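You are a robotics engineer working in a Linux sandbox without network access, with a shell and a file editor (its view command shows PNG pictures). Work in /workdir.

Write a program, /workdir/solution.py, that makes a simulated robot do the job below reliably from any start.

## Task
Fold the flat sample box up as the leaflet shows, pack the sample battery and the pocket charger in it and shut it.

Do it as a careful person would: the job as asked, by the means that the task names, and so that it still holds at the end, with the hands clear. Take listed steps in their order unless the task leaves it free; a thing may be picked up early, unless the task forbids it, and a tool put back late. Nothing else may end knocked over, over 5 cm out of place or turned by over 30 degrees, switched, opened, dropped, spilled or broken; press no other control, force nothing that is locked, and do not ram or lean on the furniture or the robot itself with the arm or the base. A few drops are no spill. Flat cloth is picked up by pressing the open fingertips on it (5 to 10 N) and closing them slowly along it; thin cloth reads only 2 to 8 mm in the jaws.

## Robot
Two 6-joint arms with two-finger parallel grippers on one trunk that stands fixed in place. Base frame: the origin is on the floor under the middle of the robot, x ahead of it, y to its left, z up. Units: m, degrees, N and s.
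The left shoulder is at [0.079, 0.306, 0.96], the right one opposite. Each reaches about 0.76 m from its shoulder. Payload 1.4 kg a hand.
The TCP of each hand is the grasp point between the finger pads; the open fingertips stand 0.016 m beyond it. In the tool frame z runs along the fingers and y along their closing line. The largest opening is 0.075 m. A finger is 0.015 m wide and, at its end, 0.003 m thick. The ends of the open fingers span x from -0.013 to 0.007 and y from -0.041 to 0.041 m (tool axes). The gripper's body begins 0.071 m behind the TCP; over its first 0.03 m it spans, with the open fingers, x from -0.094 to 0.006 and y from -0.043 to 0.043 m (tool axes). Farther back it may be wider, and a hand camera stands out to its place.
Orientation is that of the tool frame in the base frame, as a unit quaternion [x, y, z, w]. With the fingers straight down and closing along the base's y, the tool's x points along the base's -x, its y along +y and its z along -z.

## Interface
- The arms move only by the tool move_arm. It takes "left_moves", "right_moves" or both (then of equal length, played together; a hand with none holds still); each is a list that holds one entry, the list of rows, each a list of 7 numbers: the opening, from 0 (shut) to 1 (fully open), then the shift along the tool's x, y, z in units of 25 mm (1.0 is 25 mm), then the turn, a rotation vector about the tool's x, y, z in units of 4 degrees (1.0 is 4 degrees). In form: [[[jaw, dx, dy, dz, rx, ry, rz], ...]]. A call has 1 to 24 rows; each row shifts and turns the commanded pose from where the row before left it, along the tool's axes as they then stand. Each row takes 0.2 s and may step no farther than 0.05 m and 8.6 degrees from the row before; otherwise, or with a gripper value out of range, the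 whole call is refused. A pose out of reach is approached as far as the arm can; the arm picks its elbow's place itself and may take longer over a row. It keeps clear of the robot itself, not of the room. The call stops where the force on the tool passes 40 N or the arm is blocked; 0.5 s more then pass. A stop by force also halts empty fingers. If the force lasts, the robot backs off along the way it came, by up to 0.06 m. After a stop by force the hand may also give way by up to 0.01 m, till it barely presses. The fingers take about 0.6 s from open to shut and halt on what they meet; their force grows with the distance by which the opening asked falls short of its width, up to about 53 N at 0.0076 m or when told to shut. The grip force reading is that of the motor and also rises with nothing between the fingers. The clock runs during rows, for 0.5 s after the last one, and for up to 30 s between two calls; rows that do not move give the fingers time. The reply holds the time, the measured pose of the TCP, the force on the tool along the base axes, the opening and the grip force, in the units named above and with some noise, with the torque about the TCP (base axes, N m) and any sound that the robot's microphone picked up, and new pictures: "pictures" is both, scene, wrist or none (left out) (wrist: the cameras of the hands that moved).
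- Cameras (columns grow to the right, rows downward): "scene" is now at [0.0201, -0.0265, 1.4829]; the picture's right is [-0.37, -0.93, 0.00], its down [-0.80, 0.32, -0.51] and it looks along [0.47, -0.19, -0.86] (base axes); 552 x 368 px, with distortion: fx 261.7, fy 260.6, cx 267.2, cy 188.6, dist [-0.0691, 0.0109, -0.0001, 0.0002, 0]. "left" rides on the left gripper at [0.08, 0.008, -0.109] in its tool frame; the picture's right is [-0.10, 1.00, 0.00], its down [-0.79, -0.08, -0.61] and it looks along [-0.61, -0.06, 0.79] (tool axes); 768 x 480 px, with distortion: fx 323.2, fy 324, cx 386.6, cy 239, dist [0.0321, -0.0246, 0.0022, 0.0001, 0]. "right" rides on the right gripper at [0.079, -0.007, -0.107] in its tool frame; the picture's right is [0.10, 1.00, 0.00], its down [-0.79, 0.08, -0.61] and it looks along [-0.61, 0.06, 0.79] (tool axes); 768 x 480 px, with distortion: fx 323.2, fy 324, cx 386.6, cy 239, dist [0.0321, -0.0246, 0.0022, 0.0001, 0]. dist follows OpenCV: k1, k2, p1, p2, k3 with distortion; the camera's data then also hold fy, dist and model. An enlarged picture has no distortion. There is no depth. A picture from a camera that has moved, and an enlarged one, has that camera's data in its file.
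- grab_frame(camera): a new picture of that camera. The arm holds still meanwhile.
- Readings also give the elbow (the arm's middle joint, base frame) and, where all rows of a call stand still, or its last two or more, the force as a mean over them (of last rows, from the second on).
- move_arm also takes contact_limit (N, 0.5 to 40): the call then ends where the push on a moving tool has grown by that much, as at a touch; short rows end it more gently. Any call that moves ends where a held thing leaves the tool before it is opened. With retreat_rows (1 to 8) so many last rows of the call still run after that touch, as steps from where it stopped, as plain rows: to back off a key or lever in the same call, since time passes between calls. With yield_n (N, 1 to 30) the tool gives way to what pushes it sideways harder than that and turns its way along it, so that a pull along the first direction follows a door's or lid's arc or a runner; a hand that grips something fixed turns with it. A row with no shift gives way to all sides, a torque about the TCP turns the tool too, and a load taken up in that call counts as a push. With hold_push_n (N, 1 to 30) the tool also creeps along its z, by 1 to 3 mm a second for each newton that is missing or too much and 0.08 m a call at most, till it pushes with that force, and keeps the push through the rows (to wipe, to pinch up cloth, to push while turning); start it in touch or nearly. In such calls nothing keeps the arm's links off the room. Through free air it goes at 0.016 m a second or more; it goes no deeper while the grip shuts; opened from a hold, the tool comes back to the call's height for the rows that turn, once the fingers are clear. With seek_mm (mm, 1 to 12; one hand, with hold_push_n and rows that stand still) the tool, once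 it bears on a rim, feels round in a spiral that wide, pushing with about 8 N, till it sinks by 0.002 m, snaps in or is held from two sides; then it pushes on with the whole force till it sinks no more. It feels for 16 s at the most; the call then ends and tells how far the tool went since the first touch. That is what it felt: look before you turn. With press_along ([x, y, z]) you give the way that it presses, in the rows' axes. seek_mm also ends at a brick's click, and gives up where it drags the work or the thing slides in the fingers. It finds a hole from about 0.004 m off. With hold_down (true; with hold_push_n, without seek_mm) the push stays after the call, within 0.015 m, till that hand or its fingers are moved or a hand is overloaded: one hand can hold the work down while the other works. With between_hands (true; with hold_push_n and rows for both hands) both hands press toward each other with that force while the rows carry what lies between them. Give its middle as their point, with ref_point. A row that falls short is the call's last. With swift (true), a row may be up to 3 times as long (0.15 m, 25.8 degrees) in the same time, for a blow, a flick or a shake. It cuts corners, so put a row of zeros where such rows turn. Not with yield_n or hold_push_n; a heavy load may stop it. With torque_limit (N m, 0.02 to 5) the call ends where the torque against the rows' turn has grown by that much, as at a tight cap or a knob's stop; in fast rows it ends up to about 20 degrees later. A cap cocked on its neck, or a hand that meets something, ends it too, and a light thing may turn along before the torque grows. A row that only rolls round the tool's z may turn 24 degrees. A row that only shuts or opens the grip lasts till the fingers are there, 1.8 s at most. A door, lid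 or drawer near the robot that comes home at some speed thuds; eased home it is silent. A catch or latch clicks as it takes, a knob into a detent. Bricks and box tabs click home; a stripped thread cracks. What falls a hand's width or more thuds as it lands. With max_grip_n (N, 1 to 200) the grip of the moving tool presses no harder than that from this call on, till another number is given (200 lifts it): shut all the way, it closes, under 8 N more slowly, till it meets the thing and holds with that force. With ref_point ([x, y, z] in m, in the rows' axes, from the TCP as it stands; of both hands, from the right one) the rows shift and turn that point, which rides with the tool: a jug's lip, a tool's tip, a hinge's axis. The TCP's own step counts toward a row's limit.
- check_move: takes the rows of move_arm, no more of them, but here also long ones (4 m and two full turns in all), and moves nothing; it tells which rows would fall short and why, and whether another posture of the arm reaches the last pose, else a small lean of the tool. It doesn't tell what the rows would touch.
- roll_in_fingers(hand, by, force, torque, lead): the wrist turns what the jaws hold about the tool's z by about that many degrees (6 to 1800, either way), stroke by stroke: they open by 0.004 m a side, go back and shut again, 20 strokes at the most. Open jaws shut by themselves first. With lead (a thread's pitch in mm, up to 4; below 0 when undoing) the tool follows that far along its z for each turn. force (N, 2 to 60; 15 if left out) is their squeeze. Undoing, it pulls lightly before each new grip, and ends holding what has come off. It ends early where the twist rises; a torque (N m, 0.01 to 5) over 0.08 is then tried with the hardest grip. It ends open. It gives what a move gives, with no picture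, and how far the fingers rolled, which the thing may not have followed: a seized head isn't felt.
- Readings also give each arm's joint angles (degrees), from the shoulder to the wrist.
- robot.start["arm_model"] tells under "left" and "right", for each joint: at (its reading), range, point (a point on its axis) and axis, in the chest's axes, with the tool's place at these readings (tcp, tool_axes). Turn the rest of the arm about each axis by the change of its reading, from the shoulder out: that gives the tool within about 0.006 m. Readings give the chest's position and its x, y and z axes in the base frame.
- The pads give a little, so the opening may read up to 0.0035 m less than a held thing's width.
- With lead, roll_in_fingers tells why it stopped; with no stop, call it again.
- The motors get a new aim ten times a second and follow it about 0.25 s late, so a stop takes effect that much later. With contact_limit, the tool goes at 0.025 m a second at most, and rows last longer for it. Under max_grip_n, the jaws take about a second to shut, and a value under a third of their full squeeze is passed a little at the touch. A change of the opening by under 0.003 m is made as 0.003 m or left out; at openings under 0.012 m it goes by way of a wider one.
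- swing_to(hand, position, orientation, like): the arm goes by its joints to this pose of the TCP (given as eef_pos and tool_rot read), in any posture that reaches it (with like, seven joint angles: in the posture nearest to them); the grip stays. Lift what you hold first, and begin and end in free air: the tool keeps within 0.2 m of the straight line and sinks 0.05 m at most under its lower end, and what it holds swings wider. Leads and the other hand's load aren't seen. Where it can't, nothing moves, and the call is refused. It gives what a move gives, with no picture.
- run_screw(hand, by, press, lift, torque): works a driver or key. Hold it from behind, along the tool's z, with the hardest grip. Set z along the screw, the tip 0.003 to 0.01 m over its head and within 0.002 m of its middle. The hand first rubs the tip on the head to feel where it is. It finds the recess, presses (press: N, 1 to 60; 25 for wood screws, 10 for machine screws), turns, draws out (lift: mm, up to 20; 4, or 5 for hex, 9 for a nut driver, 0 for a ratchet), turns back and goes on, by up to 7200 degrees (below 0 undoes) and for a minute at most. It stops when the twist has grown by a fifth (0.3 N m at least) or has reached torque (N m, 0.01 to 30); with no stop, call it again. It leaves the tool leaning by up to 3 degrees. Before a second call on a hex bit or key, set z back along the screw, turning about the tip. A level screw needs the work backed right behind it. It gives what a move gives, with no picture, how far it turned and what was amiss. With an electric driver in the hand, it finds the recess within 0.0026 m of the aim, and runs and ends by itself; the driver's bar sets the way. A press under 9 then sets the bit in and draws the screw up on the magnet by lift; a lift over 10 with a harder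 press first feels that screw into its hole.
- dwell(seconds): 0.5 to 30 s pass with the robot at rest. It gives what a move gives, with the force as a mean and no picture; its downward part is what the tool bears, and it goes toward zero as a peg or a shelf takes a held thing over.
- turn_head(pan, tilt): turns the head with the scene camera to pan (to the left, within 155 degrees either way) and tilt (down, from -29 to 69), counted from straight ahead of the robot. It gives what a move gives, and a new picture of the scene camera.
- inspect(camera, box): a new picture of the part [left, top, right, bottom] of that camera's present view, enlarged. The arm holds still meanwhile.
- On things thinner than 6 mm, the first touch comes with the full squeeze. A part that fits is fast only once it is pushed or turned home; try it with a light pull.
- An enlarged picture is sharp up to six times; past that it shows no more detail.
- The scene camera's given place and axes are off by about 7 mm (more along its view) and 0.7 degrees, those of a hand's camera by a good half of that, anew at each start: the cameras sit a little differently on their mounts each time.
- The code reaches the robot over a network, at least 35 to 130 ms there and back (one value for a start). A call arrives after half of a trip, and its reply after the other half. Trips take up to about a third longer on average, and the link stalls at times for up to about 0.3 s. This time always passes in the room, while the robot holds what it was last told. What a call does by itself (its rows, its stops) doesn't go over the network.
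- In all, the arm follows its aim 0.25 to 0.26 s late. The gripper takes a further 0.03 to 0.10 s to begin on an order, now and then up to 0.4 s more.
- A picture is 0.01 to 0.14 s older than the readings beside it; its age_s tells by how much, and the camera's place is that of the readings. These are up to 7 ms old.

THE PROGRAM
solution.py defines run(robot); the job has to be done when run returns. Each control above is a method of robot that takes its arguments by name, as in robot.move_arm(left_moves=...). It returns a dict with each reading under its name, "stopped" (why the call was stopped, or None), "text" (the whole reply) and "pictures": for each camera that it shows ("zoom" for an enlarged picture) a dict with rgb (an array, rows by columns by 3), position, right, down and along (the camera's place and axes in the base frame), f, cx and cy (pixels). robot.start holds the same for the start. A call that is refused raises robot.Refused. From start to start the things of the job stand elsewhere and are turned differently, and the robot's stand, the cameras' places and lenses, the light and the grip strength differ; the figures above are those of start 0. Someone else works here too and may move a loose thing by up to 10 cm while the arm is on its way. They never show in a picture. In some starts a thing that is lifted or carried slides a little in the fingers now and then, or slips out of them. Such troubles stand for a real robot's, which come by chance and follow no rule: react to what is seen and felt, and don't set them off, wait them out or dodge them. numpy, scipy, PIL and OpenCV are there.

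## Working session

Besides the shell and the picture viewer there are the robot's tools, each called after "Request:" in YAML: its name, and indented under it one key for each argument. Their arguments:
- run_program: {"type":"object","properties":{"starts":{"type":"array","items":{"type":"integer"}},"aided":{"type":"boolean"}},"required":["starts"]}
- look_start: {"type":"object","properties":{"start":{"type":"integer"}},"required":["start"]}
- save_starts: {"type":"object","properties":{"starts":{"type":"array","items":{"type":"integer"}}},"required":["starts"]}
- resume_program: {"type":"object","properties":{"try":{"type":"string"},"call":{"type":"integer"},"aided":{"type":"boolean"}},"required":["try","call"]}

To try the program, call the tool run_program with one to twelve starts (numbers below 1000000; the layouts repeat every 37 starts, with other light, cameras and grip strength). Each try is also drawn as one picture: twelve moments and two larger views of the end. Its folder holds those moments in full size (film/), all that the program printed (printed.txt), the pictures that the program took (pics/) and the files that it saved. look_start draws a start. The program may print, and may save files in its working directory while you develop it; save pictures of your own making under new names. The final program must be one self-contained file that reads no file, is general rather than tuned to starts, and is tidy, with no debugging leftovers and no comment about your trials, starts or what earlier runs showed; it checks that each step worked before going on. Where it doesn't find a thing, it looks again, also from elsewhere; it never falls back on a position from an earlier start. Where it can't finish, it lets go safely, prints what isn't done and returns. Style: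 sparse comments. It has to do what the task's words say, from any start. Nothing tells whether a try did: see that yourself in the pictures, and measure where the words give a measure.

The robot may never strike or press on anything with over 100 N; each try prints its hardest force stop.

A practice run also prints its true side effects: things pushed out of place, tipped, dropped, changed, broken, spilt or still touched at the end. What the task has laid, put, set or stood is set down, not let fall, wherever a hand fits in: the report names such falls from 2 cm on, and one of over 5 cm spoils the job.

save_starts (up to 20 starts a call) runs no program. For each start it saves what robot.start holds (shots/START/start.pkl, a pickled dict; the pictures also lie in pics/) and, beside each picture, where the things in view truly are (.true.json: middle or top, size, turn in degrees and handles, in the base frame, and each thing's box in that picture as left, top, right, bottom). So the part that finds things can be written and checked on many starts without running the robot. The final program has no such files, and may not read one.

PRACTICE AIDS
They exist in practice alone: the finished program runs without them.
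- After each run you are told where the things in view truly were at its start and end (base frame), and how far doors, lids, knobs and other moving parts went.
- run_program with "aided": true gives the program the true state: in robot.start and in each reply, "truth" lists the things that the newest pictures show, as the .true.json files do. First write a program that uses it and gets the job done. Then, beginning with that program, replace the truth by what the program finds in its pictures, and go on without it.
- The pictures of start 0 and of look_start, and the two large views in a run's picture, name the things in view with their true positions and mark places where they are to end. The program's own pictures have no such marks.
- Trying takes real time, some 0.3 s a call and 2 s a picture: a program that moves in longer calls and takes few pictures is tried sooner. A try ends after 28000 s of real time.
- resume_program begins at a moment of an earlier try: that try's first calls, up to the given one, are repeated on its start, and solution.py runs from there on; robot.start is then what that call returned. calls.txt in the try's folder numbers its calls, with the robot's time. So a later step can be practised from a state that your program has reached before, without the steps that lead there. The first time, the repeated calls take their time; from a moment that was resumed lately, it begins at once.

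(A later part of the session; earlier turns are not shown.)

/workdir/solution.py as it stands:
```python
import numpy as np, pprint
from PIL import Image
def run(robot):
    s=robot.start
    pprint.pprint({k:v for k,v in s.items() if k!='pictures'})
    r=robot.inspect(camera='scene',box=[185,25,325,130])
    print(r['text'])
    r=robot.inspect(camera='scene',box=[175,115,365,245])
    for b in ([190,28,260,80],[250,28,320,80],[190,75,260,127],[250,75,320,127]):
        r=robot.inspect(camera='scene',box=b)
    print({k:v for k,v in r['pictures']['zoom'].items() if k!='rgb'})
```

View /workdir/pics/leaf.png

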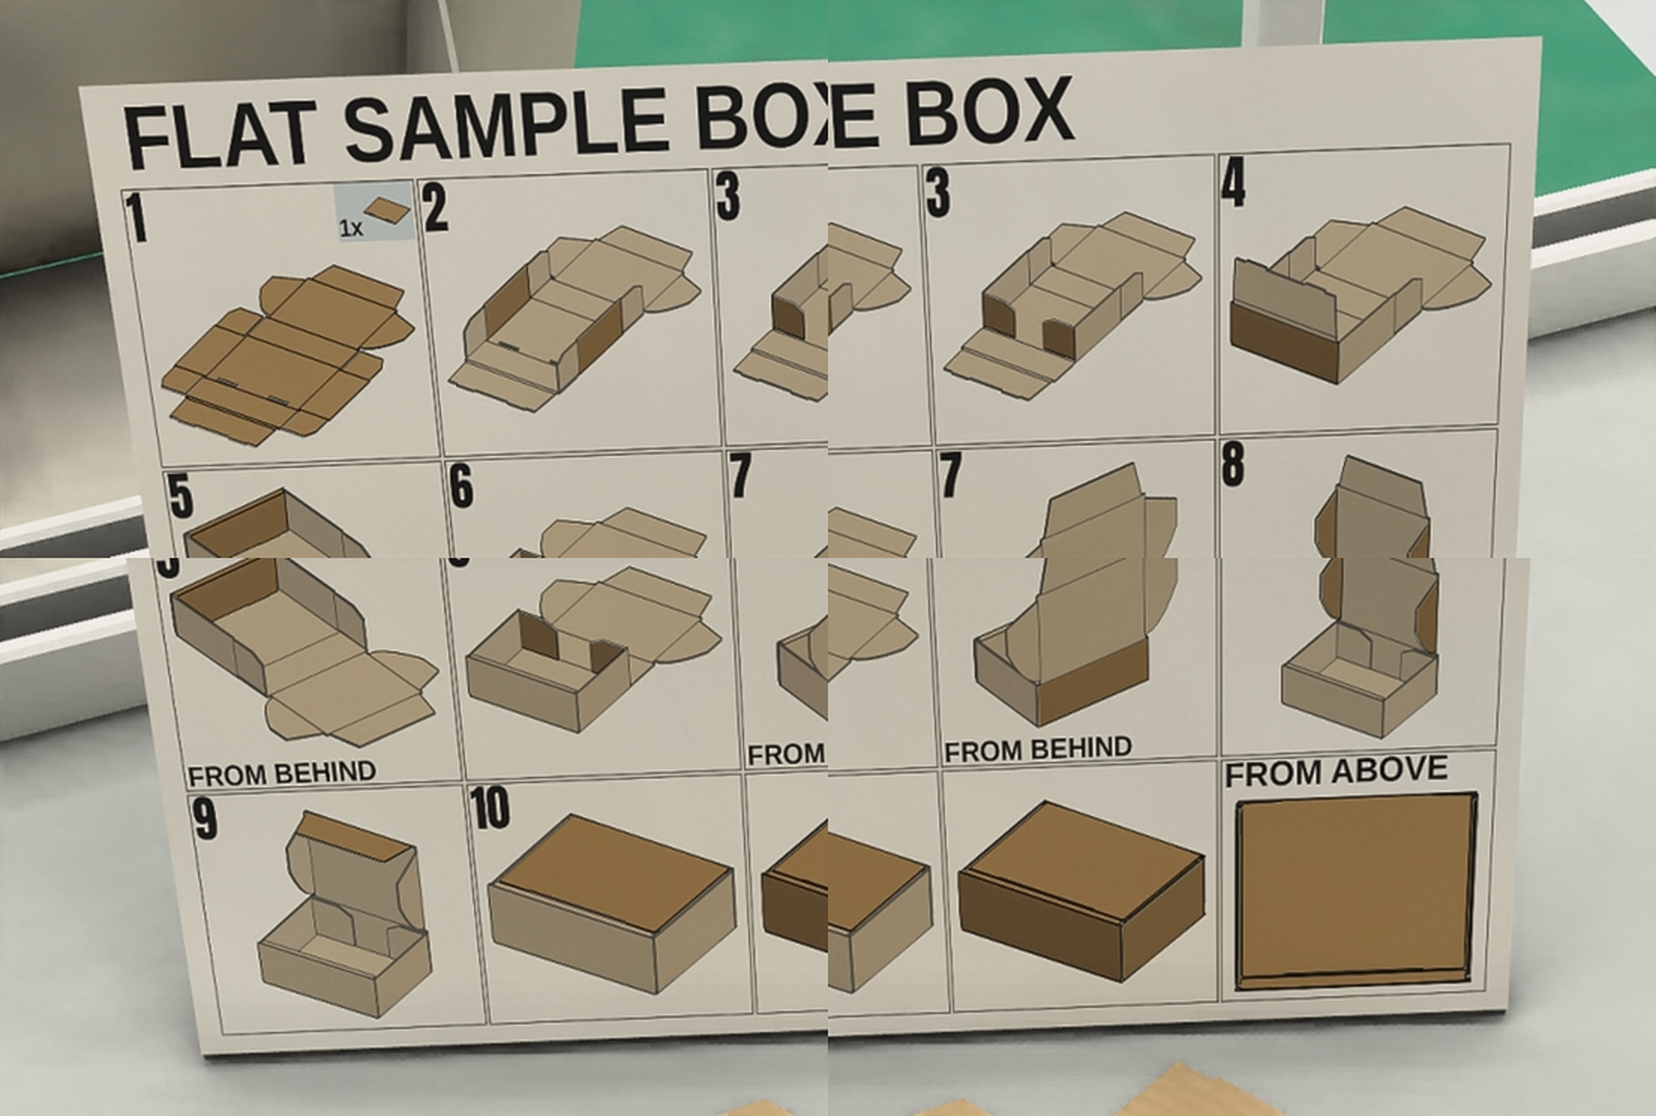

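View /workdir/pics/all.png

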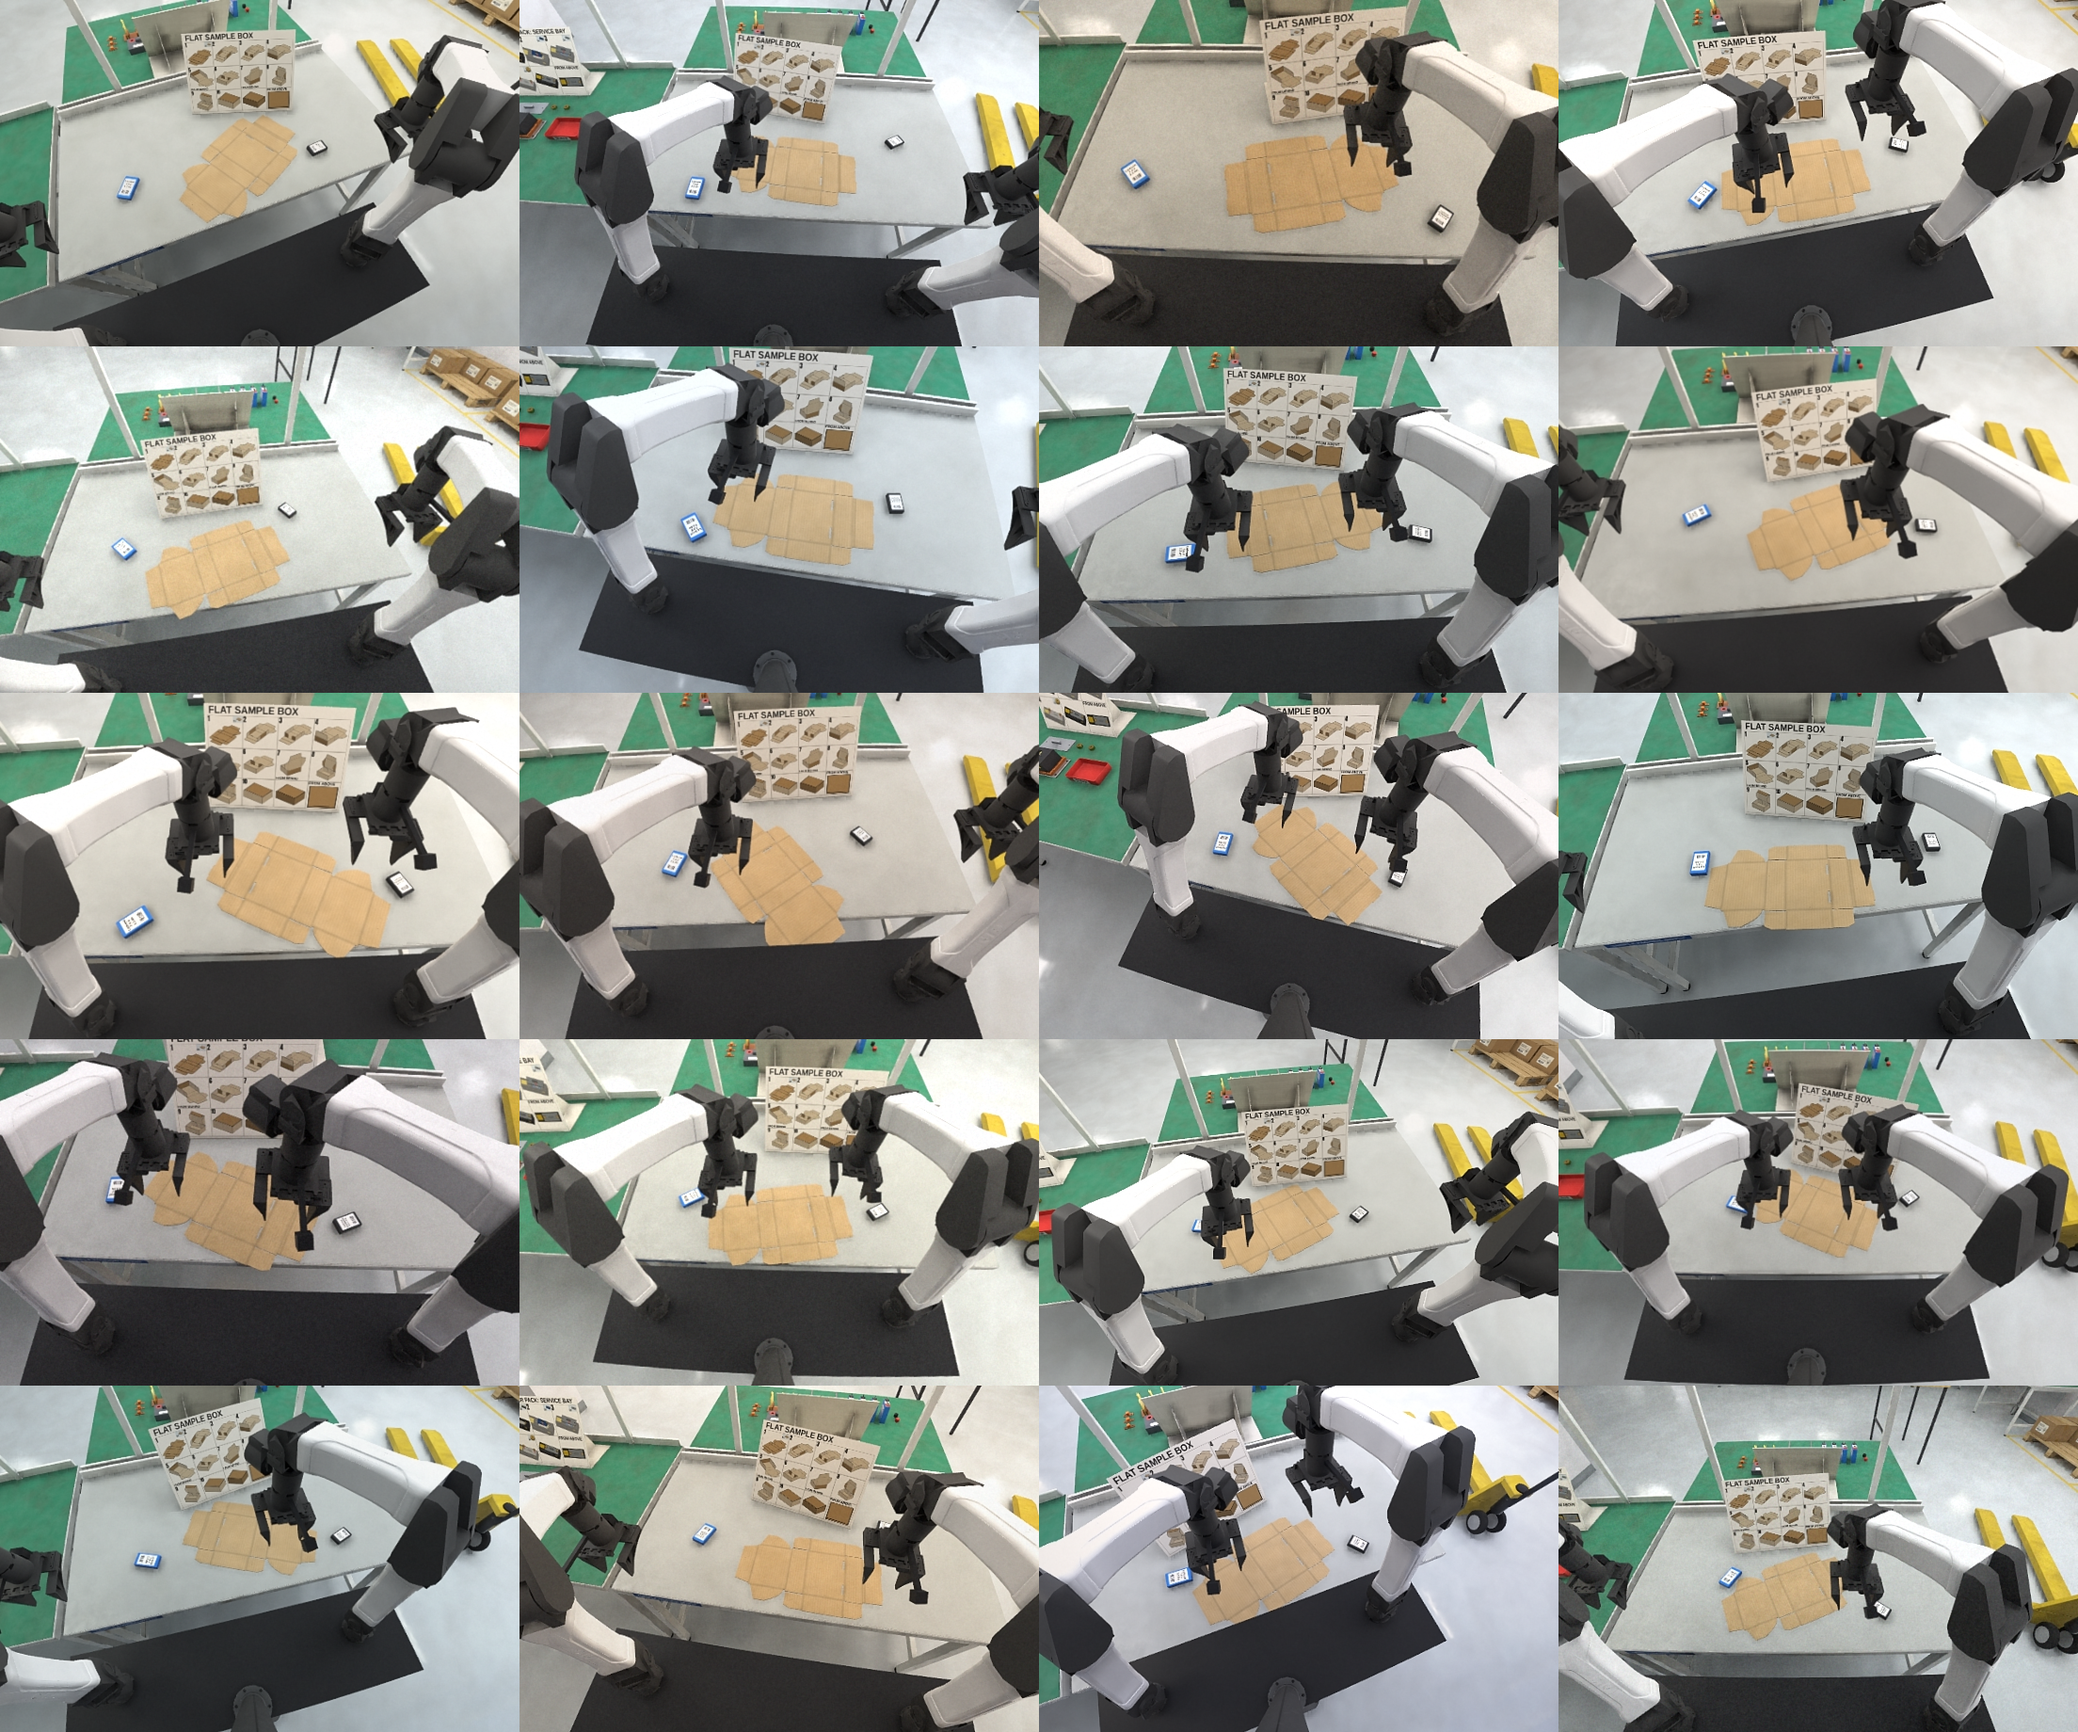

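```bash
cd /workdir; mkdir -p dev; cat > dev/geo.py <<'E'
import json,glob,numpy as np,pickle,collections
acc=collections.defaultdict(list)
for k in range(20):
    th={}
    for f in glob.glob(f'shots/{k}/pics/*.true.json'):
        for t in json.load(open(f))['things']: th[t['name']]=t
    b=th.get('flat sample box')
    s=pickle.load(open(f'shots/{k}/start.pkl','rb'))
    if b is None: print(k,'none');continue
    a=np.radians(b['yaw']);R=np.array([[np.cos(a),-np.sin(a),0],[np.sin(a),np.cos(a),0],[0,0,1]])
    ba=th.get('sample battery',{});ch=th.get('pocket charger',{})
    print(k,b['centre'],b['yaw'],b['size'],'|',ba.get('centre'),ba.get('yaw'),ba.get('size'),'|',ch.get('centre'),ch.get('yaw'),ch.get('size'),s['chest position'],s['left_elbow'][2], s['arm_model']['left']['point'][0],s['arm_model']['right']['point'][0], s['pictures']['scene']['position'])
    for n,t in th.items():
        if 'pivot' in t:
            acc[n].append(np.r_[(np.array(t['centre'])-b['centre'])@R,(np.array(t['pivot'])-b['centre'])@R,np.array(t['axis'])@R,t['shut_open'],(np.array(t.get('handles',[b['centre']])[0])-b['centre'])@R])
        elif 'inside' in n: acc[n].append(np.r_[(np.array(t['top'])-b['centre'])@R,t['size']])
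np.set_printoptions(precision=4,suppress=True,linewidth=200)
for n,v in sorted(acc.items()):
    v=np.array(v);print(n,len(v),'\n  ',v.mean(0),'\n  sd',v.std(0).max())
E
python3 dev/geo.py
```

```text
0 [0.532, -0.199, 0.741] 30.0 [0.173, 0.133, 0.003] | [0.548, 0.247, 0.748] -120.0 [0.05, 0.085, 0.017] | [0.454, -0.44, 0.749] -175.0 [0.044, 0.068, 0.018] [-0.0001, -0.0001, 0.9599] 1.2219 [0.06, 0.3, -0.0409] [0.06, -0.3, -0.0409] [ 0.0201 -0.0265  1.4829]
1 [0.511, -0.093, 0.741] -5.0 [0.173, 0.133, 0.003] | [0.401, 0.304, 0.748] -94.0 [0.05, 0.085, 0.017] | [0.655, -0.461, 0.749] 29.0 [0.044, 0.068, 0.018] [0.0, -0.0001, 0.9601] 1.2071 [0.06, 0.3, -0.0409] [0.06, -0.3, -0.0409] [0.0253 0.0047 1.4832]
2 [0.42, 0.002, 0.741] -169.0 [0.173, 0.133, 0.003] | [0.42, 0.459, 0.748] -46.0 [0.05, 0.085, 0.017] | [0.31, -0.4, 0.749] -129.0 [0.044, 0.068, 0.018] [0.0, 0.0001, 0.9601] 1.1999 [0.06, 0.3, -0.0409] [0.06, -0.3, -0.0409] [2.3800e-02 1.1000e-03 1.4815e+00]
3 [0.373, -0.08, 0.741] -1.0 [0.173, 0.133, 0.003] | [0.371, 0.278, 0.748] -133.0 [0.05, 0.085, 0.017] | [0.439, -0.416, 0.749] 152.0 [0.044, 0.068, 0.018] [0.0, 0.0001, 0.9599] 1.2102 [0.06, 0.3, -0.0409] [0.06, -0.3, -0.0409] [ 0.0189 -0.0127  1.4782]
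4 [0.418, -0.02, 0.741] 13.0 [0.173, 0.133, 0.003] | [0.515, 0.367, 0.748] -46.0 [0.05, 0.085, 0.017] | [0.6, -0.266, 0.749] 122.0 [0.044, 0.068, 0.018] [0.0, 0.0, 0.96] 1.2231 [0.06, 0.3, -0.0409] [0.06, -0.3, -0.0409] [ 0.03   -0.0135  1.4894]
5 [0.386, -0.048, 0.741] 0.0 [0.173, 0.133, 0.003] | [0.291, 0.3, 0.748] 130.0 [0.05, 0.085, 0.017] | [0.467, -0.303, 0.749] -81.0 [0.044, 0.068, 0.018] [-0.0001, 0.0001, 0.9603] 1.216 [0.06, 0.3, -0.0409] [0.06, -0.3, -0.0409] [0.0162 0.0102 1.4756]
6 [0.488, -0.009, 0.741] -170.0 [0.173, 0.133, 0.003] | [0.393, 0.303, 0.748] -175.0 [0.05, 0.085, 0.017] | [0.435, -0.411, 0.749] -16.0 [0.044, 0.068, 0.018] [0.0001, -0.0001, 0.9598] 1.216 [0.06, 0.3, -0.0409] [0.06, -0.3, -0.0409] [ 0.0262 -0.0016  1.4839]
7 [0.476, -0.158, 0.741] 18.0 [0.173, 0.133, 0.003] | [0.533, 0.313, 0.748] 27.0 [0.05, 0.085, 0.017] | [0.429, -0.445, 0.749] -9.0 [0.044, 0.068, 0.018] [-0.0, 0.0001, 0.9601] 1.198 [0.06, 0.3, -0.0409] [0.06, -0.3, -0.0409] [ 0.0266 -0.0072  1.4847]
8 [0.402, -0.079, 0.741] 153.0 [0.173, 0.133, 0.003] | [0.294, 0.304, 0.748] 36.0 [0.05, 0.085, 0.017] | [0.379, -0.41, 0.749] -65.0 [0.044, 0.068, 0.018] [0.0, -0.0002, 0.9602] 1.207 [0.06, 0.3, -0.0409] [0.06, -0.3, -0.0409] [ 0.0239 -0.0019  1.4816]
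9 [0.43, 0.001, 0.741] 123.0 [0.173, 0.133, 0.003] | [0.462, 0.294, 0.748] -111.0 [0.05, 0.085, 0.017] | [0.545, -0.33, 0.749] -55.0 [0.044, 0.068, 0.018] [-0.0, 0.0, 0.9598] 1.2081 [0.06, 0.3, -0.0409] [0.06, -0.3, -0.0409] [ 0.0236 -0.002   1.4814]
10 [0.365, -0.009, 0.741] -34.0 [0.173, 0.133, 0.003] | [0.366, 0.348, 0.748] 95.0 [0.05, 0.085, 0.017] | [0.393, -0.251, 0.749] 75.0 [0.044, 0.068, 0.018] [-0.0001, -0.0002, 0.9598] 1.2048 [0.06, 0.3, -0.0409] [0.06, -0.3, -0.0409] [0.0145 0.0162 1.4754]
11 [0.477, -0.061, 0.741] -6.0 [0.173, 0.133, 0.003] | [0.59, 0.262, 0.748] 86.0 [0.05, 0.085, 0.017] | [0.574, -0.478, 0.749] 84.0 [0.044, 0.068, 0.018] [-0.0001, -0.0001, 0.9599] 1.2001 [0.06, 0.3, -0.0409] [0.06, -0.3, -0.0409] [ 0.0278 -0.0087  1.4861]
12 [0.411, 0.025, 0.741] -22.0 [0.173, 0.133, 0.003] | [0.464, 0.4, 0.748] 93.0 [0.05, 0.085, 0.017] | [0.379, -0.251, 0.749] 23.0 [0.044, 0.068, 0.018] [0.0001, -0.0, 0.9601] 1.215 [0.06, 0.3, -0.0409] [0.06, -0.3, -0.0409] [0.0213 0.0024 1.4794]
13 [0.362, -0.061, 0.741] 8.0 [0.173, 0.133, 0.003] | [0.445, 0.313, 0.748] -149.0 [0.05, 0.085, 0.017] | [0.402, -0.354, 0.749] -152.0 [0.044, 0.068, 0.018] [-0.0, -0.0001, 0.9598] 1.2131 [0.06, 0.3, -0.0409] [0.06, -0.3, -0.0409] [0.019  0.0019 1.4774]
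14 [0.519, -0.069, 0.741] 21.0 [0.173, 0.133, 0.003] | [0.531, 0.257, 0.748] -15.0 [0.05, 0.085, 0.017] | [0.487, -0.346, 0.749] -147.0 [0.044, 0.068, 0.018] [0.0001, 0.0001, 0.9601] 1.2091 [0.06, 0.3, -0.0409] [0.06, -0.3, -0.0409] [ 0.0279 -0.0121  1.4868]
15 [0.437, -0.067, 0.741] -24.0 [0.173, 0.133, 0.003] | [0.47, 0.257, 0.748] -19.0 [0.05, 0.085, 0.017] | [0.494, -0.391, 0.749] -145.0 [0.044, 0.068, 0.018] [-0.0001, 0.0, 0.9599] 1.21 [0.06, 0.3, -0.0409] [0.06, -0.3, -0.0409] [2.2500e-02 2.0000e-04 1.4805e+00]
16 [0.505, -0.073, 0.741] 156.0 [0.173, 0.133, 0.003] | [0.464, 0.258, 0.748] 159.0 [0.05, 0.085, 0.017] | [0.4, -0.449, 0.749] 22.0 [0.044, 0.068, 0.018] [-0.0001, -0.0001, 0.96] 1.223 [0.06, 0.3, -0.0409] [0.06, -0.3, -0.0409] [ 0.0176 -0.0151  1.4777]
17 [0.475, -0.108, 0.741] -2.0 [0.173, 0.133, 0.003] | [0.578, 0.344, 0.748] 70.0 [0.05, 0.085, 0.017] | [0.712, -0.331, 0.749] -13.0 [0.044, 0.068, 0.018] [-0.0, 0.0, 0.96] 1.2221 [0.06, 0.3, -0.0409] [0.06, -0.3, -0.0409] [0.027  0.011  1.4856]
18 [0.35, -0.115, 0.741] 14.0 [0.173, 0.133, 0.003] | [0.406, 0.219, 0.748] 178.0 [0.05, 0.085, 0.017] | [0.305, -0.402, 0.749] -52.0 [0.044, 0.068, 0.018] [0.0001, -0.0, 0.9601] 1.207 [0.06, 0.3, -0.0409] [0.06, -0.3, -0.0409] [ 0.0136 -0.0234  1.4764]
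19 [0.51, 0.026, 0.741] 24.0 [0.173, 0.133, 0.003] | [0.551, 0.309, 0.748] -118.0 [0.05, 0.085, 0.017] | [0.405, -0.255, 0.749] 142.0 [0.044, 0.068, 0.018] [0.0001, 0.0001, 0.96] 1.199 [0.06, 0.3, -0.0409] [0.06, -0.3, -0.0409] [ 3.4600e-02 -1.1000e-03  1.4937e+00]
flat sample box back wall 18 
   [ 0.0002  0.0957  0.      0.0002  0.0665  0.      1.      0.0008  0.     90.      0.      0.      0.      0.    ] 
  sd 0.004786675326144754
flat sample box front wall 18 
   [ 0.     -0.0958  0.     -0.     -0.0667  0.     -1.     -0.0008  0.     90.      0.      0.      0.      0.    ] 
  sd 0.004786675326144754
flat sample box inner wall 15 
   [ 0.0002 -0.1602  0.      0.0003 -0.1316  0.     -0.9998 -0.001   0.     90.      0.      0.0002 -0.1809  0.    ] 
  sd 0.004639720014972756
flat sample box inside 20 
   [0.0002 0.0016 0.002  0.146  0.096 ] 
  sd 0.0004794227648866586
flat sample box left back ear 18 
   [-0.1153  0.0926  0.     -0.1162  0.0632  0.      1.0005  0.0008  0.     90.      0.     -0.1039  0.1151  0.    ] 
  sd 0.004758146488082127
flat sample box left front ear 16 
   [-0.1153 -0.0927  0.     -0.1161 -0.0634  0.     -0.9997 -0.0009  0.     90.      0.     -0.1041 -0.1152  0.    ] 
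  sd 0.00428104328900087
flat sample box left lid wing 18 
   [-0.1033  0.1891  0.     -0.0819  0.1862  0.     -0.0009  0.9996  0.     90.      0.     -0.1239  0.2036  0.    ] 
  sd 0.004884388230372052
flat sample box left side 17 
   [-0.1155 -0.0001  0.     -0.0866 -0.      0.     -0.0012  1.0004  0.     90.      0.      0.      0.      0.    ] 
  sd 0.004607081223396222
flat sample box lid 18 
   [ 0.0002  0.186   0.      0.0001  0.1244  0.      0.9995  0.0008  0.     90.      0.      0.      0.      0.    ] 
  sd 0.004831352196721133
flat sample box lid flap 19 
   [ 0.0002  0.2722  0.      0.0002  0.2475  0.      1.      0.0007  0.     90.      0.      0.      0.2896  0.    ] 
  sd 0.004752021567690256
flat sample box right back ear 14 
   [ 0.1156  0.0925  0.      0.1164  0.063   0.      1.0004  0.0009  0.     90.      0.      0.1112  0.115   0.    ] 
  sd 0.0042641347031772
flat sample box right front ear 11 
   [ 0.1155 -0.0928  0.      0.1165 -0.0634  0.     -0.9999 -0.0011  0.     90.      0.      0.1113 -0.1156  0.    ] 
  sd 0.005701146267114121
flat sample box right lid wing 13 
   [ 0.1031  0.1894  0.      0.082   0.1863  0.      0.0014 -0.9999  0.     90.      0.      0.1239  0.2038  0.    ] 
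  sd 0.005113709579050984
flat sample box right side 14 
   [ 0.1158 -0.0003  0.      0.0864 -0.0002  0.      0.0002 -0.9999  0.     90.      0.      0.      0.      0.    ] 
  sd 0.004386057913938999
flat sample box wall top 18 
   [ 0.0001 -0.1283  0.      0.0001 -0.1247  0.     -0.9998 -0.0011  0.     90.      0.      0.      0.      0.    ] 
  sd 0.0049218528915640335
```

Request:
save_starts:
  starts: [37,38,39,40,41,42,43,44,45,46,47,48,49,50,51,52,53,54,55,56]

```text
shots/37: start.pkl, pics/000_scene.true.json, pics/000_right.true.json, pics/000_left.true.json
shots/38: start.pkl, pics/000_scene.true.json, pics/000_right.true.json, pics/000_left.true.json
shots/39: start.pkl, pics/000_scene.true.json, pics/000_right.true.json, pics/000_left.true.json
shots/40: start.pkl, pics/000_scene.true.json, pics/000_right.true.json, pics/000_left.true.json
shots/41: start.pkl, pics/000_scene.true.json, pics/000_right.true.json, pics/000_left.true.json
shots/42: start.pkl, pics/000_scene.true.json, pics/000_right.true.json, pics/000_left.true.json
shots/43: start.pkl, pics/000_scene.true.json, pics/000_right.true.json, pics/000_left.true.json
shots/44: start.pkl, pics/000_scene.true.json, pics/000_right.true.json, pics/000_left.true.json
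shots/45: start.pkl, pics/000_scene.true.json, pics/000_right.true.json, pics/000_left.true.json
shots/46: start.pkl, pics/000_scene.true.json, pics/000_right.true.json, pics/000_left.true.json
shots/47: start.pkl, pics/000_scene.true.json, pics/000_right.true.json, pics/000_left.true.json
shots/48: start.pkl, pics/000_scene.true.json, pics/000_right.true.json, pics/000_left.true.json
shots/49: start.pkl, pics/000_scene.true.json, pics/000_right.true.json, pics/000_left.true.json
shots/50: start.pkl, pics/000_scene.true.json, pics/000_right.true.json, pics/000_left.true.json
shots/51: start.pkl, pics/000_scene.true.json, pics/000_right.true.json, pics/000_left.true.json
shots/52: start.pkl, pics/000_scene.true.json, pics/000_right.true.json, pics/000_left.true.json
shots/53: start.pkl, pics/000_scene.true.json, pics/000_right.true.json, pics/000_left.true.json
shots/54: start.pkl, pics/000_scene.true.json, pics/000_right.true.json, pics/000_left.true.json
shots/55: start.pkl, pics/000_scene.true.json, pics/000_right.true.json, pics/000_left.true.json
shots/56: start.pkl, pics/000_scene.true.json, pics/000_right.true.json, pics/000_left.true.json
```

```bash
cd /workdir
cat > dev/lib0.py <<'E'
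import numpy as np
from scipy.spatial.transform import Rotation as Rot
np.set_printoptions(precision=4,suppress=True,linewidth=200)
def rot(axis,deg):
    a=np.asarray(axis,float); return Rot.from_rotvec(a/np.linalg.norm(a)*np.radians(deg)).as_matrix()
DOWN=np.diag([-1.,1,-1])
Z=np.array([0,0,1.])
class Rig:
    def __init__(s,robot):
        s.robot=robot; s.last=robot.start; s.cmd={}; s.jaw={}
        for h in ('left','right'):
            s.cmd[h]=s.pose(h); s.jaw[h]=min(1,s.last[h+'_grip_width']/0.075)
    def pose(s,h): return np.array(s.last[h+'_eef_pos']),Rot.from_quat(s.last[h+'_tool_rot']).as_matrix()
    def rows(s,h,way,step,turn):
        p,R=s.cmd[h]; out=[]; jaw=s.jaw[h]
        for w in way:
            q,S=np.asarray(w[0],float),w[1]
            if len(w)>2: jaw=w[2]
            rv=Rot.from_matrix(R.T@S).as_rotvec()
            n=max(1,int(np.ceil(max(np.linalg.norm(q-p)/step,np.degrees(np.linalg.norm(rv))/turn)-1e-9)))
            d=(q-p)/n
            for i in range(n):
                out.append([jaw,*(R.T@d/0.025),*(np.degrees(rv)/n/4)])
                R=R@Rot.from_rotvec(rv/n).as_matrix()
            p,R=q,S
        return out,(p,R),jaw
    def go(s,left=None,right=None,step=0.04,turn=8,**kw):
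        rows={}
        for h,w in (('left',left),('right',right)):
            if w: rows[h],s.cmd[h],s.jaw[h]=s.rows(h,w,step,turn)
        n=max(map(len,rows.values()))
        for h in rows: rows[h]+=[[s.jaw[h],0,0,0,0,0,0]]*(n-len(rows[h]))
        pic=kw.pop('pictures',None)
        for i in range(0,n,24):
            a={h+'_moves':[[[float(v) for v in x] for x in r[i:i+24]]] for h,r in rows.items()}
            if pic and i+24>=n: a['pictures']=pic
            s.last=s.robot.move_arm(**a,**kw)
            if s.last['stopped']:
                print('STOPPED',s.last['stopped'])
                for h in rows: s.cmd[h]=s.pose(h)
                break
        return s.last
    def show(s,tag=''):
        for h in ('left','right'):
            p,R=s.pose(h); q,S=s.cmd[h]
            print(tag,h,'t',s.last['t'],p,'err mm',np.round((p-q)*1e3,1),'deg',np.round(np.degrees(Rot.from_matrix(R@S.T).as_rotvec()),1),'F',s.last[h+'_contact_force'],'w',s.last[h+'_grip_width'],s.last[h+'_joint angles'])
E
cat > dev/e1.py <<'E'
def box_of(pic,p,half):
    d=np.asarray(p)-pic['position']; x=d@pic['right']/(d@pic['along']); y=d@pic['down']/(d@pic['along'])
    k=1+pic['dist'][0]*(x*x+y*y)
    u,v=pic['cx']+pic['f']*x*k,pic['cy']+pic['f']*y*k
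    return [int(u-half*1.5),int(v-half),int(u+half*1.5),int(v+half)]
def run(robot):
    g=Rig(robot); g.show('start')
    r=robot.turn_head(pan=0,tilt=60); sc=r['pictures']['scene']; print(r['text'])
    g.go(left=[([0.3,0.35,0.95],DOWN)],right=[([0.3,-0.35,0.95],DOWN)]); g.show('a')
    g.go(left=[g.cmd['left']]);g.show('a0')
    g.go(left=[g.cmd['left']]);g.show('a0')
    for i in range(4):
        p,R=g.cmd['left']; g.go(left=[(p+[0.002,0,0],R)]);g.show('small')
    robot.inspect(camera='scene',box=box_of(sc,[0.386,0,0.74],75))
    robot.inspect(camera='scene',box=box_of(sc,[0.386,-0.14,0.74],42))
    robot.inspect(camera='scene',box=box_of(sc,[0.386,0.14,0.74],42))
    # side views of the gripper
    H=rot([0,1,0],-60)
    for a,j in ((0,1),(90,1),(-90,1),(0,0),(90,0)):
        R=rot(Z,-50)@rot([0,1,0],-65)@DOWN@rot(Z,a)
        g.go(left=[([0.42,-0.02,1.05],R,j)]); g.show('v')
        robot.inspect(camera='scene',box=box_of(sc,np.array([0.42,-0.02,1.05])-R[:,2]*0.07-R[:,0]*0.02,55))
    robot.grab_frame(camera='scene')
    g.go(left=[([0.36,0.05,0.9],rot(Z,-30)@DOWN,0)],pictures='both'); g.show('b')
    print(g.last['text'])
E
cat dev/lib0.py dev/e1.py > solution.py
```

```text
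(no output)
```

Request:
run_program:
  starts: [5]
  aided: true

```text
start 5: the program ran to its end; ended at 30 s after 23 calls; force stops 0; side effects: none; picture: runs/004_start5/film.png
truly, at the start (base frame, m): flat sample box middle [0.386, -0.048, 0.741], turned 0.0 degrees; sample battery middle [0.291, 0.3, 0.748], turned 130.0 degrees; flat sample box inside top [0.386, -0.047, 0.743], turned 0.0 degrees; pocket charger middle [0.467, -0.303, 0.749], turned -81.0 degrees; flat sample box left lid wing middle [0.282, 0.141, 0.741], turned to 0.0 degrees (shut 90.0, open 0.0); flat sample box lid middle [0.386, 0.138, 0.741], turned to -0.0 degrees (shut 90.0, open 0.0); flat sample box left back ear middle [0.27, 0.044, 0.741], turned to 0.0 degrees (shut 90.0, open 0.0); flat sample box lid flap middle [0.386, 0.224, 0.741], turned to -0.0 degrees (shut 90.0, open 0.0); flat sample box back wall middle [0.386, 0.047, 0.741], turned to -0.0 degrees (shut 90.0, open 0.0); flat sample box right lid wing middle [0.489, 0.141, 0.741], turned to 0.0 degrees (shut 90.0, open 0.0); flat sample box left side middle [0.27, -0.049, 0.741], turned to -0.0 degrees (shut 90.0, open 0.0); flat sample box right back ear middle [0.501, 0.044, 0.741], turned to 0.0 degrees (shut 90.0, open 0.0); flat sample box right side middle [0.502, -0.048, 0.741], turned to -0.0 degrees (shut 90.0, open 0.0); flat sample box left front ear middle [0.271, -0.141, 0.741], turned to -0.0 degrees (shut 90.0, open 0.0); flat sample box front wall middle [0.386, -0.144, 0.741], turned to -0.0 degrees (shut 90.0, open 0.0); flat sample box inner wall middle [0.386, -0.208, 0.741], turned to -0.0 degrees (shut 90.0, open 0.0)
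truly, at the end (base frame, m): flat sample box middle [0.386, -0.048, 0.741], turned 0.0 degrees; sample battery middle [0.291, 0.3, 0.748], turned 130.0 degrees; flat sample box inside top [0.386, -0.047, 0.743], turned 0.0 degrees; pocket charger middle [0.467, -0.303, 0.749], turned -81.0 degrees; flat sample box back wall middle [0.386, 0.047, 0.741], turned to -0.0 degrees (shut 90.0, open 0.0); flat sample box lid middle [0.386, 0.138, 0.741], turned to -0.0 degrees (shut 90.0, open 0.0); flat sample box left back ear middle [0.27, 0.044, 0.741], turned to 0.0 degrees (shut 90.0, open 0.0); flat sample box left lid wing middle [0.282, 0.141, 0.741], turned to 0.0 degrees (shut 90.0, open 0.0); flat sample box right back ear middle [0.501, 0.044, 0.741], turned to 0.0 degrees (shut 90.0, open 0.0); flat sample box left side middle [0.27, -0.049, 0.741], turned to -0.0 degrees (shut 90.0, open 0.0); flat sample box right lid wing middle [0.489, 0.141, 0.741], turned to 0.0 degrees (shut 90.0, open 0.0); flat sample box lid flap middle [0.386, 0.224, 0.741], turned to -0.0 degrees (shut 90.0, open 0.0); flat sample box right side middle [0.502, -0.048, 0.741], turned to -0.0 degrees (shut 90.0, open 0.0); flat sample box front wall middle [0.386, -0.144, 0.741], turned to -0.0 degrees (shut 90.0, open 0.0); flat sample box inner wall middle [0.386, -0.208, 0.741], turned to -0.0 degrees (shut 90.0, open 0.0); flat sample box left front ear middle [0.271, -0.141, 0.741], turned to -0.0 degrees (shut 90.0, open 0.0)
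truly, parts that move: flat sample box left lid wing turns from 90 (shut) to 0 (open) degrees: 0 at the start, 0 to 0 on the way, 0 at the end; flat sample box lid turns from 90 (shut) to 0 (open) degrees: -0 at the start, -0 to -0 on the way, -0 at the end; flat sample box left back ear turns from 90 (shut) to 0 (open) degrees: 0 at the start, 0 to 0 on the way, 0 at the end; flat sample box lid flap turns from 90 (shut) to 0 (open) degrees: -0 at the start, -0 to -0 on the way, -0 at the end; flat sample box back wall turns from 90 (shut) to 0 (open) degrees: -0 at the start, -0 to -0 on the way, -0 at the end; flat sample box right lid wing turns from 90 (shut) to 0 (open) degrees: 0 at the start, 0 to 0 on the way, 0 at the end; flat sample box left side turns from 90 (shut) to 0 (open) degrees: -0 at the start, -0 to -0 on the way, -0 at the end; flat sample box right back ear turns from 90 (shut) to 0 (open) degrees: 0 at the start, 0 to 0 on the way, 0 at the end
 -4.7]
v right t 10.9 [ 0.2968 -0.3506  0.9515] err mm [-3.2 -0.6  1.5] deg [ 0.1 -0.1  0. ] F [-0.4, -1.1, 0.7] w 0.075 [-10.3, 3.2, 0.0, 107.8, 68.9, 89.9, -10.3]
v left t 14.1 [ 0.4204 -0.0206  1.0476] err mm [ 0.4 -0.6 -2.4] deg [0.4 0.3 0.1] F [1.7, -0.5, -1.4] w 0.075 [45.5, 0.0, 0.0, 120.5, -4.9, 86.0, -91.9]
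v right t 14.1 [ 0.2967 -0.3505  0.9515] err mm [-3.3 -0.5  1.5] deg [ 0.1 -0.1  0. ] F [-0.9, 0.2, 1.2] w 0.075 [-10.3, 3.2, 0.0, 107.8, 68.9, 89.9, -10.3]
v left t 19.4 [ 0.4204 -0.0209  1.0489] err mm [ 0.4 -0.9 -1.1] deg [ 0.5 -0.  -0.2] F [0.2, -0.2, 0.3] w 0.075 [30.8, 3.9, 0.0, 115.9, -3.2, 72.7, 81.2]
v right t 19.4 [ 0.2967 -0.3504  0.9514] err mm [-3.3 -0.4  1.4] deg [ 0.1 -0.1  0. ] F [-0.1, 0.0, 0.4] w 0.075 [-10.3, 3.2, 0.0, 107.9, 68.9, 89.9, -10.3]
v left t 22.6 [ 0.4213 -0.02    1.0463] err mm [ 1.3  0.  -3.7] deg [0.2 0.5 0. ] F [0.8, 0.1, 2.8] w 0.0 [38.4, 3.7, 0.0, 107.7, 4.6, 79.4, -4.8]
v right t 22.6 [ 0.2966 -0.3504  0.9513] err mm [-3.4 -0.4  1.3] deg [ 0.1 -0.1  0. ] F [-0.7, -0.2, 0.4] w 0.075 [-10.2, 3.2, 0.0, 107.9, 68.9, 89.9, -10.3]
v left t 25.8 [ 0.4207 -0.0202  1.0468] err mm [ 0.7 -0.2 -3.2] deg [ 0.2  0.6 -0.1] F [4.0, -4.4, -0.1] w 0.0 [45.3, 0.0, 0.0, 120.7, -5.0, 85.5, -91.8]
v right t 25.8 [ 0.2966 -0.3502  0.9512] err mm [-3.4 -0.2  1.2] deg [0.1 0.  0. ] F [-1.0, 0.4, 0.1] w 0.075 [-10.2, 3.2, 0.0, 107.9, 68.9, 89.9, -10.2]
b left t 29.8 [0.3593 0.0506 0.9031] err mm [-0.7  0.6  3.1] deg [-0.1 -0.3 -0.2] F [-9.7, 6.9, -1.6] w 0.0 [38.9, 37.6, 0.0, 72.0, 70.1, 90.1, 8.6]
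b right t 29.8 [ 0.2966 -0.3501  0.9512] err mm [-3.4 -0.1  1.2] deg [0.1 0.  0. ] F [-1.5, 0.3, 0.5] w 0.075 [-10.2, 3.2, 0.0, 107.9, 68.9, 89.9, -10.2]
t: 29.8
left_eef_pos: [0.3593, 0.0506, 0.9031]
left_tool_rot: [0.26, 0.965, 0.0, 0.003]
left_contact_force: [-9.7, 6.9, -1.6]
left_torque: [0.01, -0.18, 0.05]
left_grip_width: 0.0
left_finger_force: 40.4
left_joint angles: [38.9, 37.6, 0.0, 72.0, 70.1, 90.1, 8.6]
left_elbow: [0.2013, 0.186, 1.169]
right_eef_pos: [0.2966, -0.3501, 0.9512]
right_tool_rot: [0.0, 1.0, 0.001, 0.0]
right_contact_force: [-1.5, 0.3, 0.5]
right_torque: [0.03, 0.01, 0.01]
right_grip_width: 0.075
right_finger_force: 0.1
right_joint angles: [-10.2, 3.2, 0.0, 107.9, 68.9, 89.9, -10.2]
right_elbow: [0.0941, -0.3058, 1.224]
left joints allow a turn about the tool's z of: [130.0, -110.0]
chest position: [-0.0001, 0.0001, 0.9603]
chest axes: [[1.0, 0.0, 0.0], [0.0, 1.0, 0.0], [0.0, 0.0, 1.0]]
head pan, tilt: [0.0, 60.0]
```

```bash
cd /workdir; cat > dev/sheet.py <<'E'
import sys
from PIL import Image, ImageDraw
def sheet(files,cols=3,out='pics/s.png',w=None):
    ims=[Image.open(f).convert('RGB') for f in files]
    W=w or ims[0].size[0]; H=int(W*2/3)
    o=Image.new('RGB',(W*cols,H*((len(ims)+cols-1)//cols)))
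    for k,(i,f) in enumerate(zip(ims,files)):
        s=min(W/i.size[0],H/i.size[1]); i=i.resize((int(i.size[0]*s),int(i.size[1]*s)),Image.LANCZOS)
        ImageDraw.Draw(i).text((3,3),f.split('/')[-1],fill=(255,0,0)); o.paste(i,((k%cols)*W,(k//cols)*H))
    o.save(out)
if __name__=='__main__':
    sheet(sys.argv[3:],int(sys.argv[1]),w=int(sys.argv[2]) or None)
E
grep -n "left" runs/004_start5/printed.txt | head -24 | cut -c1-170; ls runs/004_start5/pics/*.png; python3 dev/sheet.py 3 0 runs/004_start5/pics/0{0[1-9],1*}_zoom.png
```

```text
1:start left t 0.0 [0.3092 0.1323 0.9526] err mm [0. 0. 0.] deg [0. 0. 0.] F [-0.4, -0.3, -0.6] w 0.075 [29.9, 13.9, 0.0, 95.1, 70.3, 90.3, 29.9]
4:left_eef_pos: [0.3093, 0.1323, 0.9526]
5:left_tool_rot: [0.0, 1.0, -0.001, 0.007]
6:left_contact_force: [0.6, 0.6, 0.7]
7:left_torque: [0.04, 0.02, 0.0]
8:left_grip_width: 0.075
9:left_finger_force: 0.1
10:left_joint angles: [29.9, 13.9, 0.0, 95.1, 70.3, 90.3, 29.9]
11:left_elbow: [0.1321, 0.2581, 1.216]
23:a left t 3.0 [0.2983 0.3532 0.9503] err mm [-1.7  3.2  0.3] deg [0.5 0.1 0. ] F [2.5, -0.1, 1.2] w 0.075 [-10.4, 3.7, 0.0, 107.6, 68.7, 90.5, -10.4]
25:a0 left t 3.8 [0.2982 0.3536 0.9501] err mm [-1.8  3.6  0.1] deg [0.5 0.1 0.1] F [0.1, -0.1, -0.2] w 0.075 [-10.5, 3.7, 0.0, 107.6, 68.7, 90.5, -10.4]
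27:a0 left t 4.6 [0.2981 0.3535 0.9501] err mm [-1.9  3.5  0.1] deg [0.5 0.1 0.1] F [-1.0, 0.1, 0.0] w 0.075 [-10.5, 3.8, 0.0, 107.6, 68.7, 90.5, -10.4]
29:small left t 5.4 [0.2996 0.353  0.9488] err mm [-2.4  3.  -1.2] deg [0.5 0.3 0. ] F [-1.4, -0.6, -0.7] w 0.075 [-10.3, 4.3, 0.0, 107.3, 68.7, 90.5, -10.3]
31:small left t 6.2 [0.302  0.3532 0.9493] err mm [-2.   3.2 -0.7] deg [0.5 0.2 0. ] F [-5.9, -1.0, -2.1] w 0.075 [-10.2, 4.8, 0.0, 106.7, 68.7, 90.5, -10.3]
33:small left t 7.0 [0.3045 0.3533 0.949 ] err mm [-1.5  3.3 -1. ] deg [ 0.5  0.2 -0.1] F [-2.3, 0.3, -0.7] w 0.075 [-10.2, 5.2, 0.0, 106.2, 68.7, 90.5, -10.2]
35:small left t 7.8 [0.306  0.3533 0.949 ] err mm [-2.   3.3 -1. ] deg [ 0.5  0.1 -0.1] F [-3.2, -0.4, -1.0] w 0.075 [-10.1, 5.5, 0.0, 105.9, 68.7, 90.5, -10.2]
37:v left t 10.9 [ 0.4191 -0.0185  1.05  ] err mm [-0.9  1.5  0. ] deg [-0.   0.1  0.3] F [0.6, -0.5, 1.8] w 0.075 [38.5, 2.8, 0.0, 108.2, 4.5, 79.9, -4.7]
39:v left t 14.1 [ 0.4204 -0.0206  1.0476] err mm [ 0.4 -0.6 -2.4] deg [0.4 0.3 0.1] F [1.7, -0.5, -1.4] w 0.075 [45.5, 0.0, 0.0, 120.5, -4.9, 86.0, -91.9]
41:v left t 19.4 [ 0.4204 -0.0209  1.0489] err mm [ 0.4 -0.9 -1.1] deg [ 0.5 -0.  -0.2] F [0.2, -0.2, 0.3] w 0.075 [30.8, 3.9, 0.0, 115.9, -3.2, 72.7, 81.2]
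43:v left t 22.6 [ 0.4213 -0.02    1.0463] err mm [ 1.3  0.  -3.7] deg [0.2 0.5 0. ] F [0.8, 0.1, 2.8] w 0.0 [38.4, 3.7, 0.0, 107.7, 4.6, 79.4, -4.8]
45:v left t 25.8 [ 0.4207 -0.0202  1.0468] err mm [ 0.7 -0.2 -3.2] deg [ 0.2  0.6 -0.1] F [4.0, -4.4, -0.1] w 0.0 [45.3, 0.0, 0.0, 120.7, -5.0, 85.5, -91.8]
47:b left t 29.8 [0.3593 0.0506 0.9031] err mm [-0.7  0.6  3.1] deg [-0.1 -0.3 -0.2] F [-9.7, 6.9, -1.6] w 0.0 [38.9, 37.6, 0.0, 72.0, 70.1, 90.1, 8.6]
50:left_eef_pos: [0.3593, 0.0506, 0.9031]
51:left_tool_rot: [0.26, 0.965, 0.0, 0.003]
runs/004_start5/pics/000_left.png
runs/004_start5/pics/000_right.png
runs/004_start5/pics/000_scene.png
runs/004_start5/pics/001_scene.png
runs/004_start5/pics/010_zoom.png
runs/004_start5/pics/011_zoom.png
runs/004_start5/pics/012_zoom.png
runs/004_start5/pics/014_zoom.png
runs/004_start5/pics/017_zoom.png
runs/004_start5/pics/020_zoom.png
runs/004_start5/pics/022_zoom.png
runs/004_start5/pics/025_zoom.png
runs/004_start5/pics/026_scene.png
runs/004_start5/pics/027_left.png
runs/004_start5/pics/027_scene.pngTraceback (most recent call last):
  File "/workdir/dev/sheet.py", line 12, in <module>
    sheet(sys.argv[3:],int(sys.argv[1]),w=int(sys.argv[2]) or None)
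    ~~~~~^^^^^^^^^^^^^^^^^^^^^^^^^^^^^^^^^^^^^^^^^^^^^^^^^^^^^^^^^^
  File "/workdir/dev/sheet.py", line 4, in sheet
    ims=[Image.open(f).convert('RGB') for f in files]
         ~~~~~~~~~~^^^
    fp = builtins.open(filename, "rb")
FileNotFoundError: [Errno 2] No such file or directory: 'runs/004_start5/pics/00[1-9]_zoom.png'
```

View /workdir/pics/s.png

```text
The path /workdir/pics/s.png does not exist. Please provide a valid path.
```

```bash
cd /workdir; python3 dev/sheet.py 3 640 runs/004_start5/pics/*_zoom.png runs/004_start5/pics/027_left.png
```

```text
(no output)
```

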